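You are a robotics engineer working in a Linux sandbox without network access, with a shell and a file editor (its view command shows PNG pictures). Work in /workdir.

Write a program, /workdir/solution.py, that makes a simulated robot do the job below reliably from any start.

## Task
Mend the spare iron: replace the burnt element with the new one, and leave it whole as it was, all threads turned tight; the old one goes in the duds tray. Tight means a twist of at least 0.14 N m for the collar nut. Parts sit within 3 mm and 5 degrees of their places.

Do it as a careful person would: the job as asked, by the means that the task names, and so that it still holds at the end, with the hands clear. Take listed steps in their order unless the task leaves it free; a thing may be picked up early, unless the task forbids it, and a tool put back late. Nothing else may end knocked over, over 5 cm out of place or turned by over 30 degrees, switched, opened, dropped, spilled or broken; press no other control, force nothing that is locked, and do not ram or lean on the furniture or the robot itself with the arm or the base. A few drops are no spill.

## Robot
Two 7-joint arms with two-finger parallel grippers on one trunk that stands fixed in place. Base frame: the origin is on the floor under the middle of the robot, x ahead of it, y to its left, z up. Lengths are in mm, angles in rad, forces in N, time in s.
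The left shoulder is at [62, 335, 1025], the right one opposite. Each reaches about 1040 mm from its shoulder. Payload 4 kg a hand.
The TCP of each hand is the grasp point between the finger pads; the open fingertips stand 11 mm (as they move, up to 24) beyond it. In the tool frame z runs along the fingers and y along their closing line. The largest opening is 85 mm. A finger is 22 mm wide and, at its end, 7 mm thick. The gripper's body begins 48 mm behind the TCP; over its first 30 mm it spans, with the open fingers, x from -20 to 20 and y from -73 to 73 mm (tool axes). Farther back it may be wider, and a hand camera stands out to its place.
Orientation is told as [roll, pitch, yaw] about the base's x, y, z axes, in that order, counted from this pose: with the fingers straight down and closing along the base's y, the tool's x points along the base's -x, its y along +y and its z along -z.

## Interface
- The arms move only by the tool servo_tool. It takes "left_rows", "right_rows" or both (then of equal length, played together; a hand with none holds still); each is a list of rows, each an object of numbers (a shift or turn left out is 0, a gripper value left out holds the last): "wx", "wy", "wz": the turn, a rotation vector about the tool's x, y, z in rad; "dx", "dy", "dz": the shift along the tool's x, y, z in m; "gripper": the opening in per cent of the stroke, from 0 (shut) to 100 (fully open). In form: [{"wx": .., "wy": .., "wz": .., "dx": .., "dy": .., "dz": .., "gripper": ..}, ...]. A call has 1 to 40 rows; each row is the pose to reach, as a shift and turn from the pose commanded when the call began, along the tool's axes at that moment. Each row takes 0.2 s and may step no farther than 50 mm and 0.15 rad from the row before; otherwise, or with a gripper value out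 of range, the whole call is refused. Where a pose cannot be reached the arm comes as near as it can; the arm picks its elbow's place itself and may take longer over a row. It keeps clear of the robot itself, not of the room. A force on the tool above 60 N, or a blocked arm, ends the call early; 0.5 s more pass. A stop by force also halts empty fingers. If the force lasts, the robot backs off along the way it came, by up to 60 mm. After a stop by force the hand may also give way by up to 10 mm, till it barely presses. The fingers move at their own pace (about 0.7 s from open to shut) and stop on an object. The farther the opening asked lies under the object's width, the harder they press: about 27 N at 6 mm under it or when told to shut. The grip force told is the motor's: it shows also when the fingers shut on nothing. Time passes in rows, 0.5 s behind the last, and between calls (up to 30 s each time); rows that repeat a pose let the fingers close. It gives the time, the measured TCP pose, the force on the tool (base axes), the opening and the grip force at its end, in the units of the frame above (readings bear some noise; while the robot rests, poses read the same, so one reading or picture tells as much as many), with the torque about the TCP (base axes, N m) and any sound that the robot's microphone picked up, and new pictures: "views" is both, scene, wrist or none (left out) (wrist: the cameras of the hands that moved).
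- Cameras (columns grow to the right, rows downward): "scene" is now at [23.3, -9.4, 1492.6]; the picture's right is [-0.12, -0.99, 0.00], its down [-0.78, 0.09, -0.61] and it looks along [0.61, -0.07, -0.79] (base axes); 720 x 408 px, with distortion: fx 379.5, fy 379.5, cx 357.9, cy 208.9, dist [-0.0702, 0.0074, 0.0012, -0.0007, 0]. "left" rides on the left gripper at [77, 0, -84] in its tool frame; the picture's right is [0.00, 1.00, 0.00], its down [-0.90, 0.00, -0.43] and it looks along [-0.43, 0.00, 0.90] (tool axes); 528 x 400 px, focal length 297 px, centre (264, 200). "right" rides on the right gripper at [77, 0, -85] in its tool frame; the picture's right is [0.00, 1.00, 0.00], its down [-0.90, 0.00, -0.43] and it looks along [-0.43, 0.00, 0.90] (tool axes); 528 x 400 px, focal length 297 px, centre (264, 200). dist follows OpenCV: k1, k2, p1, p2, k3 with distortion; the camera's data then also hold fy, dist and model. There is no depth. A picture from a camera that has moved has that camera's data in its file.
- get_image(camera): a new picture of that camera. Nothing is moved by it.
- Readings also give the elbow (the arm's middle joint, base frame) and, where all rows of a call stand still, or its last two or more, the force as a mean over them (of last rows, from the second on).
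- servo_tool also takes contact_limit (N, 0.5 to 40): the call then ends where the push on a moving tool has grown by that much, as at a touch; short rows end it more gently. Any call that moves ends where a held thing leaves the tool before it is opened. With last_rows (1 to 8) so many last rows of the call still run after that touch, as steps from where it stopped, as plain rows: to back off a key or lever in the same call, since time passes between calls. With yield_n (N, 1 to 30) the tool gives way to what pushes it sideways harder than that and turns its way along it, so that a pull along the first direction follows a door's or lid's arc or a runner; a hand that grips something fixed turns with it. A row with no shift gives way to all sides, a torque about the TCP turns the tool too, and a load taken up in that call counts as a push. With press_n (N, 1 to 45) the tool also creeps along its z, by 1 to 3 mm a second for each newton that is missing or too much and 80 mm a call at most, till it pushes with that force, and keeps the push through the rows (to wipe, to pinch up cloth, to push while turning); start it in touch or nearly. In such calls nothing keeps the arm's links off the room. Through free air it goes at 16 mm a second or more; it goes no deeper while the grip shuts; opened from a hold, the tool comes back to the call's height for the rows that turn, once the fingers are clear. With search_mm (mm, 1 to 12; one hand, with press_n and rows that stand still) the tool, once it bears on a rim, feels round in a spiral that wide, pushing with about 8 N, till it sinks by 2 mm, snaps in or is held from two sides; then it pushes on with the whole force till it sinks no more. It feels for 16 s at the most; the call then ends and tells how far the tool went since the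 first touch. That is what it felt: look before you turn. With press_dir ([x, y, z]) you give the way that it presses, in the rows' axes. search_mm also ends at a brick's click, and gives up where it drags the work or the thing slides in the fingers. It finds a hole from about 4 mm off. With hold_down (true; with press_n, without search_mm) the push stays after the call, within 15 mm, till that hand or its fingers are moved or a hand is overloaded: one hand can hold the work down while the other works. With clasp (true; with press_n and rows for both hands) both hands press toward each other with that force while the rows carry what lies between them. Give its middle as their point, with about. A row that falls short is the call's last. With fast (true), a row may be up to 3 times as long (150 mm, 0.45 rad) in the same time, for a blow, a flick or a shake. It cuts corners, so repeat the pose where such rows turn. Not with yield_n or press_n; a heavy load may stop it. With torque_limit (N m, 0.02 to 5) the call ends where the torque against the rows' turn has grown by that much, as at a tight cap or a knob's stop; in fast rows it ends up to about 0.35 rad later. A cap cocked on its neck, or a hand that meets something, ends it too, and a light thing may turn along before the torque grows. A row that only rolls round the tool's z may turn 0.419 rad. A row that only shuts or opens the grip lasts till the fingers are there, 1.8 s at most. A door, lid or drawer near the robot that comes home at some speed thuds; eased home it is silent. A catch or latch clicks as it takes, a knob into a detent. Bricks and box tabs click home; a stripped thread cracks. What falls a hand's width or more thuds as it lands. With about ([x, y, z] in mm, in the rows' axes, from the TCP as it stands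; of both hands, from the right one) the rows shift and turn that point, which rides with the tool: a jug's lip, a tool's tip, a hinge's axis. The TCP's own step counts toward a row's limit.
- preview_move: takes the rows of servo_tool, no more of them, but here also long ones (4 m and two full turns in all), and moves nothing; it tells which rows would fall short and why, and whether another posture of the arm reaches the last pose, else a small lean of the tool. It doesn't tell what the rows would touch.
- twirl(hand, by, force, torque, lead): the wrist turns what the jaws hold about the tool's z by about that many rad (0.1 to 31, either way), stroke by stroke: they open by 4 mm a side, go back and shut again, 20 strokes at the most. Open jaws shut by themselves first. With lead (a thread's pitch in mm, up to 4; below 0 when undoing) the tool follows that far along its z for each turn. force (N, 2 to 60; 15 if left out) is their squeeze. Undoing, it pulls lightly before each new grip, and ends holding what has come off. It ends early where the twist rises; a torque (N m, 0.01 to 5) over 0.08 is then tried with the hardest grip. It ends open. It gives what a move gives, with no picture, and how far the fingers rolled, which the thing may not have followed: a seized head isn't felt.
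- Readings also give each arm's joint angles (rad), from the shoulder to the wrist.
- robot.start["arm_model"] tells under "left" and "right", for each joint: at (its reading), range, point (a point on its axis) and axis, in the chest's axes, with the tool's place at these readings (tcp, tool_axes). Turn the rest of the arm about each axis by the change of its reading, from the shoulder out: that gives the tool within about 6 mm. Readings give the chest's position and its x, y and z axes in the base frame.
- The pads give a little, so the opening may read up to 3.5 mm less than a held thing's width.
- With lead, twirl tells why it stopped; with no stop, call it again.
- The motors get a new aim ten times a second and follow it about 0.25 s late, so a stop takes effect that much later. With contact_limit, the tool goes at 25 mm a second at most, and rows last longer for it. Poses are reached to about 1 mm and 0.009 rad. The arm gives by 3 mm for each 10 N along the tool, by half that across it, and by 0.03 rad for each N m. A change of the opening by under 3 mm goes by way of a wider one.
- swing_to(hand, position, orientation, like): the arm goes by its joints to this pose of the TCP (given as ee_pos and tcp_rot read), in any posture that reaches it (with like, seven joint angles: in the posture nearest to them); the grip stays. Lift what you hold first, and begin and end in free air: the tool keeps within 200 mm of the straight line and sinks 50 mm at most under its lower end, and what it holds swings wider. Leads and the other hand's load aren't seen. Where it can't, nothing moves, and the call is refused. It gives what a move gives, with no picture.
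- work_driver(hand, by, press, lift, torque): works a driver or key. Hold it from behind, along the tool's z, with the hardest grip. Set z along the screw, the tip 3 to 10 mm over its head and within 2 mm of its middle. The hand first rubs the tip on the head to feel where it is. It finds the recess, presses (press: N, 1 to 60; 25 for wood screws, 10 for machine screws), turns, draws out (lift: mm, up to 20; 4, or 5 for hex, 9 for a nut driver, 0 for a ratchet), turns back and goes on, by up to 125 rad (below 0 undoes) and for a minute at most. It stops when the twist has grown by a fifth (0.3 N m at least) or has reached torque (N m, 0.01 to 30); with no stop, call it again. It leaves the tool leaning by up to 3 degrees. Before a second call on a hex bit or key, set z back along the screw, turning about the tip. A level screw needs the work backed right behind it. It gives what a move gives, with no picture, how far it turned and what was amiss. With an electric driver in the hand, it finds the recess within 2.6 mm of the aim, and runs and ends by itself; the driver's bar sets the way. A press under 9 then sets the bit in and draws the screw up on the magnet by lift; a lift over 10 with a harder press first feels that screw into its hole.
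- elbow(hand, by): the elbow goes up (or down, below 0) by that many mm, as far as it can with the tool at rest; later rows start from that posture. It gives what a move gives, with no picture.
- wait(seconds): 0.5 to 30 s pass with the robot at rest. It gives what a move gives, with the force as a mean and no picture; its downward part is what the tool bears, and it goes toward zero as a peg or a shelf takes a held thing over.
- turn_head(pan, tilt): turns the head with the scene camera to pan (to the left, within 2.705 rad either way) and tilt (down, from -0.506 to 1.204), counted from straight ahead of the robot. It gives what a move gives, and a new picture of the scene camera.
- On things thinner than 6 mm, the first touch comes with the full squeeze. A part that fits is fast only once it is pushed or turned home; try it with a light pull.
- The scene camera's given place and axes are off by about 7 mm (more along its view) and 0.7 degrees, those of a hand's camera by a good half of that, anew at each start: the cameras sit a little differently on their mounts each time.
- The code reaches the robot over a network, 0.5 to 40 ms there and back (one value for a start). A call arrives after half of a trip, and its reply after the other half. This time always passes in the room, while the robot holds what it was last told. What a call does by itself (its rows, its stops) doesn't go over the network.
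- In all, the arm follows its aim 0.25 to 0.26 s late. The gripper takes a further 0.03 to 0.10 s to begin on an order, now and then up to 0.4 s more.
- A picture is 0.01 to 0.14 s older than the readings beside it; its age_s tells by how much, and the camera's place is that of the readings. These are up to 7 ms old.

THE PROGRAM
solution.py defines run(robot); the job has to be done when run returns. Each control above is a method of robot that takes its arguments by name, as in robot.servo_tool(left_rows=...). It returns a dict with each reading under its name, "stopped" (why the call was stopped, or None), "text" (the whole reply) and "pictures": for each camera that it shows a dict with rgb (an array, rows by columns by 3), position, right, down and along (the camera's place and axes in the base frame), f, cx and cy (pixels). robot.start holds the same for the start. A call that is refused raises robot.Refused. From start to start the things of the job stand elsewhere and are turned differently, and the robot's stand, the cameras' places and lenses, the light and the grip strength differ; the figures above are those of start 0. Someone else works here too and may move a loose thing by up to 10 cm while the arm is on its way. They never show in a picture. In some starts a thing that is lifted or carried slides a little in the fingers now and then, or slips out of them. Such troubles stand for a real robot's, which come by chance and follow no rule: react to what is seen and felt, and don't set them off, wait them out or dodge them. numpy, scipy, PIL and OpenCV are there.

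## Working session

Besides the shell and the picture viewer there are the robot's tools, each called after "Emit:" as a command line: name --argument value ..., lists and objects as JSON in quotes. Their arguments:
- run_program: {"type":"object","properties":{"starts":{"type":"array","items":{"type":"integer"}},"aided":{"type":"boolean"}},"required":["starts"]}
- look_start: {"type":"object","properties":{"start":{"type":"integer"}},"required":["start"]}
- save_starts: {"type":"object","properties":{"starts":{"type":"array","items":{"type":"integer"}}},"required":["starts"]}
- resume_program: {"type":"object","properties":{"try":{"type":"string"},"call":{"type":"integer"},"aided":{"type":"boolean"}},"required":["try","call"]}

Start 0 reads:
clock: 0.0
left_ee_pos: [338.7, 163.3, 1184.1]
left_tcp_rot: [0.0, 0.0, 0.0]
left_contact_force: [-0.2, 0.2, 0.3]
left_wrist_torque: [0.01, 0.01, -0.01]
left_gripper_width: 85.2
left_gripper_force: 0.0
left_joint angles: [0.415, 0.037, -0.126, 1.381, 0.005, 1.724, 2.602]
left_elbow: [76.4, 330.1, 1443.4]
right_ee_pos: [343.8, -152.5, 1211.7]
right_tcp_rot: [0.0, 0.0, 0.0]
right_contact_force: [-0.2, -0.9, 0.0]
right_wrist_torque: [-0.01, 0.02, 0.02]
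right_gripper_width: 85.4
right_gripper_force: 0.1
right_joint angles: [0.546, 0.072, -0.01, 1.253, 0.0, 1.817, 2.587]
right_elbow: [84.7, -318.9, 1447.4]
chest position: [0.1, 0.0, 1024.7]
chest axes: [[1.0, -0.0002, 0.0], [0.0002, 1.0, 0.0], [0.0, 0.0, 1.0]]
head pan, tilt: [-0.119, 0.911]
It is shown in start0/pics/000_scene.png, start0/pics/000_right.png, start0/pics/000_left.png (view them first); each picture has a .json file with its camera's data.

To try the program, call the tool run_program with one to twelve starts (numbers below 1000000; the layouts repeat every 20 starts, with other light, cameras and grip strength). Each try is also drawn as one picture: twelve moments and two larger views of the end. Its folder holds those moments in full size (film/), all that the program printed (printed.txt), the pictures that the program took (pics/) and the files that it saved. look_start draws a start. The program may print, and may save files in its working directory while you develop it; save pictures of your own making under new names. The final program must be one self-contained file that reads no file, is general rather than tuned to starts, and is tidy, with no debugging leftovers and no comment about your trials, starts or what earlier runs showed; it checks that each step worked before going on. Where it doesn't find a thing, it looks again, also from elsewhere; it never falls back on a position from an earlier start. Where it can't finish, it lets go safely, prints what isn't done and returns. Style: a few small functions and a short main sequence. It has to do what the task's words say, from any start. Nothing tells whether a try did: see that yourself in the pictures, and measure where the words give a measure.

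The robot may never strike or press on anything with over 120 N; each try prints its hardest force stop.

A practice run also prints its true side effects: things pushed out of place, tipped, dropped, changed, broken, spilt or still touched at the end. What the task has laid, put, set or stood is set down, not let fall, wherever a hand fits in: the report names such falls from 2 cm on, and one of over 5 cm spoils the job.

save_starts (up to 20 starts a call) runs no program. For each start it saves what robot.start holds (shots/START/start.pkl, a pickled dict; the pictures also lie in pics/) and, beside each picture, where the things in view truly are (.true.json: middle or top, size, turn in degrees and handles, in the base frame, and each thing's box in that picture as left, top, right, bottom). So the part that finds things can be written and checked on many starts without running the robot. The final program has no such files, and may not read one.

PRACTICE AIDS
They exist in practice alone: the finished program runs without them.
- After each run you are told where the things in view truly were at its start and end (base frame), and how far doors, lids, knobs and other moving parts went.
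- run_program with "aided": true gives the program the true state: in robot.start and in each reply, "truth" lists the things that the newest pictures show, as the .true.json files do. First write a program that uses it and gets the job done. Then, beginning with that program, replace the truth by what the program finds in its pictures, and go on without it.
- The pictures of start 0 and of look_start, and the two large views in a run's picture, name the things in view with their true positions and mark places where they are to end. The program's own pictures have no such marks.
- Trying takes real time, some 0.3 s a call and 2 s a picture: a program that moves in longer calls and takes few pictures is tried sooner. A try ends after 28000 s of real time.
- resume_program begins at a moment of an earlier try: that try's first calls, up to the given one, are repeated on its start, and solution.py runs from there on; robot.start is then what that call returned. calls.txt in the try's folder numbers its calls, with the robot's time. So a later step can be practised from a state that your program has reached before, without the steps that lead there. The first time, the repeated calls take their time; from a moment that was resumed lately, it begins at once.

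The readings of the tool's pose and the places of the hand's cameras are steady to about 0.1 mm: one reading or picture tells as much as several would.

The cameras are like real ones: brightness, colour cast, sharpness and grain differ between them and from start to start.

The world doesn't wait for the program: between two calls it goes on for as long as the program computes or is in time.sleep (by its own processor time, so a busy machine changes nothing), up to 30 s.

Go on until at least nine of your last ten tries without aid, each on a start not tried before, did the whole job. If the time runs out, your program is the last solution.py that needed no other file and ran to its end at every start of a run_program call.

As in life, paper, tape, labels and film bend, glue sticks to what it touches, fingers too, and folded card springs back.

```bash
cd /workdir; ls -laR . | head -50; cat start0/pics/*.json; nproc; free -g; python3 -c "import cv2, numpy, scipy; print(cv2.__version__, numpy.__version__, scipy.__version__)"
```

```text
.:
total 16
drwxr-xr-x  4 agent agent 4096 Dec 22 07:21 .
drwxr-xr-x 22 root  root  4096 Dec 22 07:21 ..
drwxr-xr-x  2 agent agent 4096 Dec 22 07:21 pics
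drwxr-xr-x  3 agent agent 4096 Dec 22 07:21 start0

./pics:
total 8
drwxr-xr-x 2 agent agent 4096 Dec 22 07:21 .
drwxr-xr-x 4 agent agent 4096 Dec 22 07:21 ..

./start0:
total 12
drwxr-xr-x 3 agent agent 4096 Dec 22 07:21 .
drwxr-xr-x 4 agent agent 4096 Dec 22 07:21 ..
drwxr-xr-x 2 agent agent 4096 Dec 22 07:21 pics

./start0/pics:
total 924
drwxr-xr-x 2 agent agent   4096 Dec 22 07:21 .
drwxr-xr-x 3 agent agent   4096 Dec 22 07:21 ..
-rw-r--r-- 1 agent agent    193 Jan  1  1970 000_left.json
-rw-r--r-- 1 agent agent 246462 Jan  1  1970 000_left.png
-rw-r--r-- 1 agent agent    192 Jan  1  1970 000_right.json
-rw-r--r-- 1 agent agent 283098 Jan  1  1970 000_right.png
-rw-r--r-- 1 agent agent    273 Jan  1  1970 000_scene.json
-rw-r--r-- 1 agent agent 385549 Jan  1  1970 000_scene.png
{"position": [261.9, 163.6, 1268.3], "right": [0.0003, 1.0, 0.0003], "down": [0.9031, -0.0005, 0.4294], "along": [0.4294, 0.0002, -0.9031], "f": 297.3, "cx": 264.0, "cy": 200.0, "age_s": 0.029}{"position": [267.2, -153.0, 1295.8], "right": [0.0003, 1.0, 0.0006], "down": [0.903, -0.0005, 0.4295], "along": [0.4295, 0.0004, -0.903], "f": 297.3, "cx": 264.0, "cy": 200.0, "age_s": 0.033}{"position": [23.3, -9.4, 1492.6], "right": [-0.1184, -0.993, 0.0], "down": [-0.7846, 0.0935, -0.6129], "along": [0.6086, -0.0726, -0.7902], "f": 379.5, "cx": 357.9, "cy": 208.9, "fy": 379.5, "dist": [-0.0702, 0.0074, 0.0012, -0.0007, 0], "model": "radial", "age_s": 0.028}2
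               total        used        free      shared  buff/cache   available
Mem:               3           0           3           0           0           3
Swap:              0           0           0
4.12.0 2.3.5 1.16.1
```

View /workdir/start0/pics/000_scene.png

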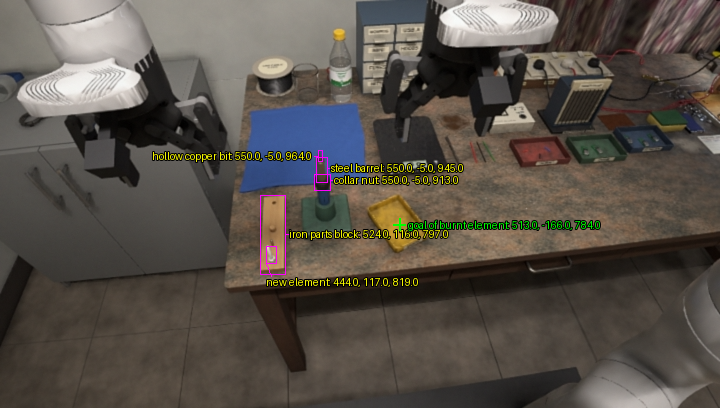

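View /workdir/start0/pics/000_right.png

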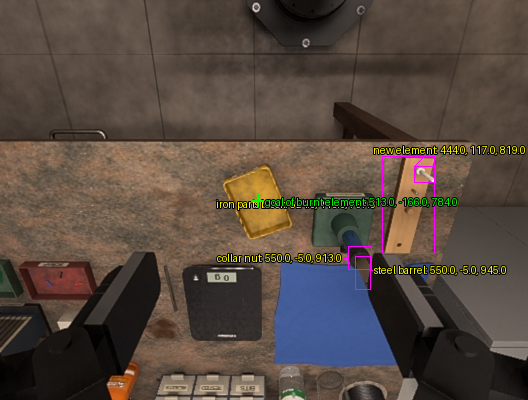

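View /workdir/start0/pics/000_left.png

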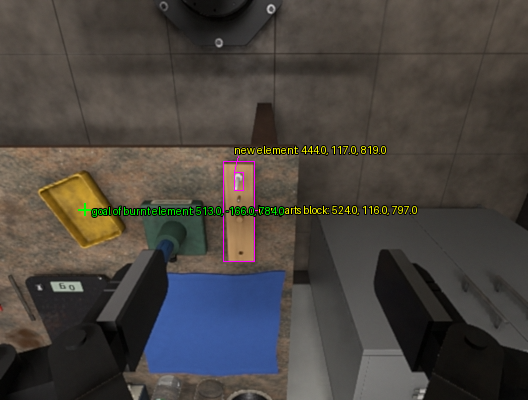

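Emit:
save_starts --starts '[0,1,2,3,4,5,6,7,8,9,10,11,12,13,14,15,16,17,18,19]'

```text
shots/0: start.pkl, pics/000_scene.true.json, pics/000_right.true.json, pics/000_left.true.json
shots/1: start.pkl, pics/000_scene.true.json, pics/000_right.true.json, pics/000_left.true.json
shots/2: start.pkl, pics/000_scene.true.json, pics/000_right.true.json, pics/000_left.true.json
shots/3: start.pkl, pics/000_scene.true.json, pics/000_right.true.json, pics/000_left.true.json
shots/4: start.pkl, pics/000_scene.true.json, pics/000_right.true.json, pics/000_left.true.json
shots/5: start.pkl, pics/000_scene.true.json, pics/000_right.true.json, pics/000_left.true.json
shots/6: start.pkl, pics/000_scene.true.json, pics/000_right.true.json, pics/000_left.true.json
shots/7: start.pkl, pics/000_scene.true.json, pics/000_right.true.json, pics/000_left.true.json
shots/8: start.pkl, pics/000_scene.true.json, pics/000_right.true.json, pics/000_left.true.json
shots/9: start.pkl, pics/000_scene.true.json, pics/000_right.true.json, pics/000_left.true.json
shots/10: start.pkl, pics/000_scene.true.json, pics/000_right.true.json, pics/000_left.true.json
shots/11: start.pkl, pics/000_scene.true.json, pics/000_right.true.json, pics/000_left.true.json
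shots/12: start.pkl, pics/000_scene.true.json, pics/000_right.true.json, pics/000_left.true.json
shots/13: start.pkl, pics/000_scene.true.json, pics/000_right.true.json, pics/000_left.true.json
shots/14: start.pkl, pics/000_scene.true.json, pics/000_right.true.json, pics/000_left.true.json
shots/15: start.pkl, pics/000_scene.true.json, pics/000_right.true.json, pics/000_left.true.json
shots/16: start.pkl, pics/000_scene.true.json, pics/000_right.true.json, pics/000_left.true.json
shots/17: start.pkl, pics/000_scene.true.json, pics/000_right.true.json, pics/000_left.true.json
shots/18: start.pkl, pics/000_scene.true.json, pics/000_right.true.json, pics/000_left.true.json
shots/19: start.pkl, pics/000_scene.true.json, pics/000_right.true.json, pics/000_left.true.json
```

```bash
cd /workdir; ls shots/0 shots/0/pics; cat shots/0/pics/000_scene.true.json; echo; python3 -c "
import pickle
s=pickle.load(open('shots/0/start.pkl','rb'))
for k,v in s.items():
    if k!='pictures': print(k, v)
for k,v in s['pictures'].items(): print(k, {a:b for a,b in v.items() if a!='rgb'})
"
```

```text
shots/0:
pics
start.pkl

shots/0/pics:
000_left.json
000_left.png
000_left.true.json
000_right.json
000_right.png
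000_right.true.json
000_scene.json
000_scene.png
000_scene.true.json
{"time_s": 0.0, "things": [{"name": "hollow copper bit", "centre": [550.0, -5.0, 964.0], "size": [12.0, 12.0, 75.0], "yaw": -90.0, "tilt": 0, "foot_top_z": [926.0, 1001.0], "box": [318, 150, 322, 161]}, {"name": "steel barrel", "centre": [550.0, -5.0, 945.0], "size": [22.0, 22.0, 62.0], "yaw": -90.0, "tilt": 0, "foot_top_z": [914.0, 976.0], "box": [316, 157, 327, 182]}, {"name": "new element", "centre": [444.0, 117.0, 819.0], "size": [14.0, 14.0, 66.0], "yaw": -91.0, "tilt": 0, "foot_top_z": [786.0, 852.0], "box": [266, 246, 276, 263]}, {"name": "collar nut", "centre": [550.0, -5.0, 913.0], "size": [32.0, 32.0, 18.0], "yaw": -90.0, "tilt": 0, "foot_top_z": [904.0, 922.0], "box": [314, 174, 330, 190]}, {"name": "duds", "top": [513.0, -166.0, 784.0], "size": [84.0, 124.0], "yaw": -68.0}, {"name": "iron parts block", "centre": [524.0, 116.0, 797.0], "size": [50.0, 200.0, 34.0], "yaw": -91.0, "tilt": 0, "foot_top_z": [780.0, 814.0], "box": [260, 195, 285, 274]}]}
stopped None
text clock: 0.0
left_ee_pos: [338.7, 163.3, 1184.1]
left_tcp_rot: [0.0, 0.0, 0.0]
left_contact_force: [-0.2, 0.2, 0.3]
left_wrist_torque: [0.01, 0.01, -0.01]
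left_gripper_width: 85.2
left_gripper_force: 0.0
left_joint angles: [0.415, 0.037, -0.126, 1.381, 0.005, 1.724, 2.602]
left_elbow: [76.4, 330.1, 1443.4]
right_ee_pos: [343.8, -152.5, 1211.7]
right_tcp_rot: [0.0, 0.0, 0.0]
right_contact_force: [-0.2, -0.9, 0.0]
right_wrist_torque: [-0.01, 0.02, 0.02]
right_gripper_width: 85.4
right_gripper_force: 0.1
right_joint angles: [0.546, 0.072, -0.01, 1.253, 0.0, 1.817, 2.587]
right_elbow: [84.7, -318.9, 1447.4]
chest position: [0.1, 0.0, 1024.7]
chest axes: [[1.0, -0.0002, 0.0], [0.0002, 1.0, 0.0], [0.0, 0.0, 1.0]]
head pan, tilt: [-0.119, 0.911]
clock 0.0
left_ee_pos [338.7, 163.3, 1184.1]
left_tcp_rot [0.0, 0.0, 0.0]
left_contact_force [-0.2, 0.2, 0.3]
left_wrist_torque [0.01, 0.01, -0.01]
left_gripper_width 85.2
left_gripper_force 0.0
left_joint angles [0.415, 0.037, -0.126, 1.381, 0.005, 1.724, 2.602]
left_elbow [76.4, 330.1, 1443.4]
right_ee_pos [343.8, -152.5, 1211.7]
right_tcp_rot [0.0, 0.0, 0.0]
right_contact_force [-0.2, -0.9, 0.0]
right_wrist_torque [-0.01, 0.02, 0.02]
right_gripper_width 85.4
right_gripper_force 0.1
right_joint angles [0.546, 0.072, -0.01, 1.253, 0.0, 1.817, 2.587]
right_elbow [84.7, -318.9, 1447.4]
chest position [0.1, 0.0, 1024.7]
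chest axes [[1.0, -0.0002, 0.0], [0.0002, 1.0, 0.0], [0.0, 0.0, 1.0]]
head pan, tilt [-0.119, 0.911]
arm_model {'left': {'at': [0.41486, 0.03683, -0.12531, 1.38003, 0.00454, 1.72508, 2.60229], 'range': [[-3.05433, 3.05433], [-2.19911, 2.19911], [-3.05433, 3.05433], [0.03491, 2.53073], [-3.05433, 3.05433], [-2.04204, 2.04204], [-3.05433, 3.05433]], 'point': [[60.0, 330.0, -128.4], [62.2, 334.9, 0.0], [71.8, 337.6, 210.2], [75.6, 329.0, 420.5], [249.1, 217.8, 452.6], [338.8, 163.9, 468.8], [338.7, 163.7, 301.4]], 'axis': [[0.0, 0.0, -1.0], [0.4031, 0.9152, 0.0], [0.0337, -0.0148, 0.9993], [0.5142, 0.8577, -0.0046], [0.8478, -0.5075, 0.1537], [0.5136, 0.858, -0.0001], [0.0, -0.0001, -1.0]], 'slides': [False, False, False, False, False, False, False], 'tcp': [338.7, 163.7, 159.3], 'tool_axes': [[-1.0, 0.0001, 0.0], [0.0001, 1.0, -0.0001], [0.0, -0.0001, -1.0]]}, 'right': {'at': [0.54576, 0.07138, -0.00995, 1.25297, 0.0007, 1.81706, 2.58588], 'range': [[-3.05433, 3.05433], [-2.19911, 2.19911], [-3.05433, 3.05433], [0.03491, 2.53073], [-3.05433, 3.05433], [-2.04204, 2.04204], [-3.05433, 3.05433]], 'point': [[60.0, -330.0, -128.4], [62.8, -334.6, 0.0], [78.9, -332.3, 209.8], [88.4, -319.1, 419.7], [256.8, -207.1, 470.5], [344.0, -152.7, 496.4], [343.9, -152.6, 328.9]], 'axis': [[0.0, 0.0, 1.0], [-0.519, 0.8548, 0.0], [-0.0609, -0.037, -0.9975], [-0.5275, 0.8496, 0.0007], [-0.824, -0.5114, -0.2439], [-0.5273, 0.8497, 0.0], [-0.0001, -0.0001, 1.0]], 'slides': [False, False, False, False, False, False, False], 'tcp': [343.9, -152.5, 186.9], 'tool_axes': [[-1.0, 0.0002, -0.0001], [0.0002, 1.0, 0.0001], [0.0001, 0.0001, -1.0]]}}
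scene {'position': array([  23.3,   -9.4, 1492.6]), 'right': array([-0.1184, -0.993 ,  0.    ]), 'down': array([-0.7846,  0.0935, -0.6129]), 'along': array([ 0.6086, -0.0726, -0.7902]), 'f': 379.5, 'cx': 357.9, 'cy': 208.9, 'fy': 379.5, 'dist': array([-0.0702,  0.0074,  0.0012, -0.0007,  0.    ]), 'model': 'radial', 'age_s': 0.028}
right {'position': array([ 267.2, -153. , 1295.8]), 'right': array([3.e-04, 1.e+00, 6.e-04]), 'down': array([ 9.030e-01, -5.000e-04,  4.295e-01]), 'along': array([ 4.295e-01,  4.000e-04, -9.030e-01]), 'f': 297.3, 'cx': 264.0, 'cy': 200.0, 'age_s': 0.033}
left {'position': array([ 261.9,  163.6, 1268.3]), 'right': array([3.e-04, 1.e+00, 3.e-04]), 'down': array([ 9.031e-01, -5.000e-04,  4.294e-01]), 'along': array([ 4.294e-01,  2.000e-04, -9.031e-01]), 'f': 297.3, 'cx': 264.0, 'cy': 200.0, 'age_s': 0.029}
```

```bash
cd /workdir; python3 -c "
import json,pickle
for s in range(20):
    T={}
    for c in ['scene','left','right']:
        for t in json.load(open(f'shots/{s}/pics/000_{c}.true.json'))['things']:
            T[t['name']]=t
    st=pickle.load(open(f'shots/{s}/start.pkl','rb'))
    print('---',s, st['left_ee_pos'], st['right_ee_pos'], st['head pan, tilt'], st['chest position'], st['left_tcp_rot'], st['right_tcp_rot'])
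    for n,t in sorted(T.items()):
        print('   ',n, t.get('centre',t.get('top')), t['size'], t['yaw'], t.get('foot_top_z'))
"
python3 -c "
from PIL import Image
W=Image.new('RGB',(720*3,408*4))
for k in range(2):
  W=Image.new('RGB',(720*3,408*4))
  for i in range(10):
    W.paste(Image.open(f'shots/{k*10+i}/pics/000_scene.png'),(720*(i%3),408*(i//3)))
  W.save(f'/tmp/m{k}.png')
"
```

```text
--- 0 [338.7, 163.3, 1184.1] [343.8, -152.5, 1211.7] [-0.119, 0.911] [0.1, 0.0, 1024.7] [0.0, 0.0, 0.0] [0.0, 0.0, 0.0]
    collar nut [550.0, -5.0, 913.0] [32.0, 32.0, 18.0] -90.0 [904.0, 922.0]
    duds [513.0, -166.0, 784.0] [84.0, 124.0] -68.0 None
    hollow copper bit [550.0, -5.0, 964.0] [12.0, 12.0, 75.0] -90.0 [926.0, 1001.0]
    iron parts block [524.0, 116.0, 797.0] [50.0, 200.0, 34.0] -91.0 [780.0, 814.0]
    new element [444.0, 117.0, 819.0] [14.0, 14.0, 66.0] -91.0 [786.0, 852.0]
    steel barrel [550.0, -5.0, 945.0] [22.0, 22.0, 62.0] -90.0 [914.0, 976.0]
--- 1 [420.5, 185.9, 1118.3] [349.9, -138.2, 1155.0] [0.031, 0.991] [-0.1, 0.1, 1024.9] [0.0, 0.0, 0.0] [0.0, 0.0, 0.0]
    collar nut [450.0, -5.0, 913.0] [32.0, 32.0, 18.0] -90.0 [904.0, 922.0]
    duds [456.0, -151.0, 784.0] [84.0, 124.0] -96.0 None
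    duds tray [456.0, -151.0, 792.0] [90.0, 130.0, 25.0] -96.0 [780.0, 805.0]
    hollow copper bit [450.0, -5.0, 964.0] [12.0, 12.0, 75.0] -90.0 [926.0, 1001.0]
    iron parts block [424.0, 101.0, 797.0] [50.0, 200.0, 34.0] -85.0 [780.0, 814.0]
    new element [345.0, 94.0, 819.0] [14.0, 14.0, 66.0] -85.0 [786.0, 852.0]
    spare iron stand [450.0, -5.0, 847.0] [110.0, 110.0, 134.0] -90.0 [780.0, 914.0]
    steel barrel [450.0, -5.0, 945.0] [22.0, 22.0, 62.0] -90.0 [914.0, 976.0]
--- 2 [343.7, 152.9, 1162.4] [345.9, -147.6, 1165.3] [0.086, 0.958] [-0.0, 0.0, 1024.7] [0.0, 0.0, 0.0] [0.0, -0.001, 0.0]
    collar nut [500.0, -5.0, 913.0] [32.0, 32.0, 18.0] -90.0 [904.0, 922.0]
    duds [493.0, -152.0, 784.0] [84.0, 124.0] -64.0 None
    duds tray [493.0, -152.0, 792.0] [90.0, 130.0, 25.0] -64.0 [780.0, 805.0]
    hollow copper bit [500.0, -5.0, 964.0] [12.0, 12.0, 75.0] -90.0 [926.0, 1001.0]
    iron parts block [494.0, 150.0, 797.0] [50.0, 200.0, 34.0] -94.0 [780.0, 814.0]
    new element [414.0, 156.0, 819.0] [14.0, 14.0, 66.0] -94.0 [786.0, 852.0]
    spare iron stand [500.0, -5.0, 847.0] [110.0, 110.0, 134.0] -90.0 [780.0, 914.0]
    steel barrel [500.0, -5.0, 945.0] [22.0, 22.0, 62.0] -90.0 [914.0, 976.0]
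--- 3 [541.9, 42.0, 1123.1] [375.0, -266.1, 1148.0] [-0.278, 1.044] [0.1, -0.2, 1024.8] [0.0, 0.0, 0.0] [0.0, 0.0, 0.0]Traceback (most recent call last):
  File "<string>", line 11, in <module>
    print('   ',n, t.get('centre',t.get('top')), t['size'], t['yaw'], t.get('foot_top_z'))
                                                 ~^^^^^^^^
KeyError: 'size'
```

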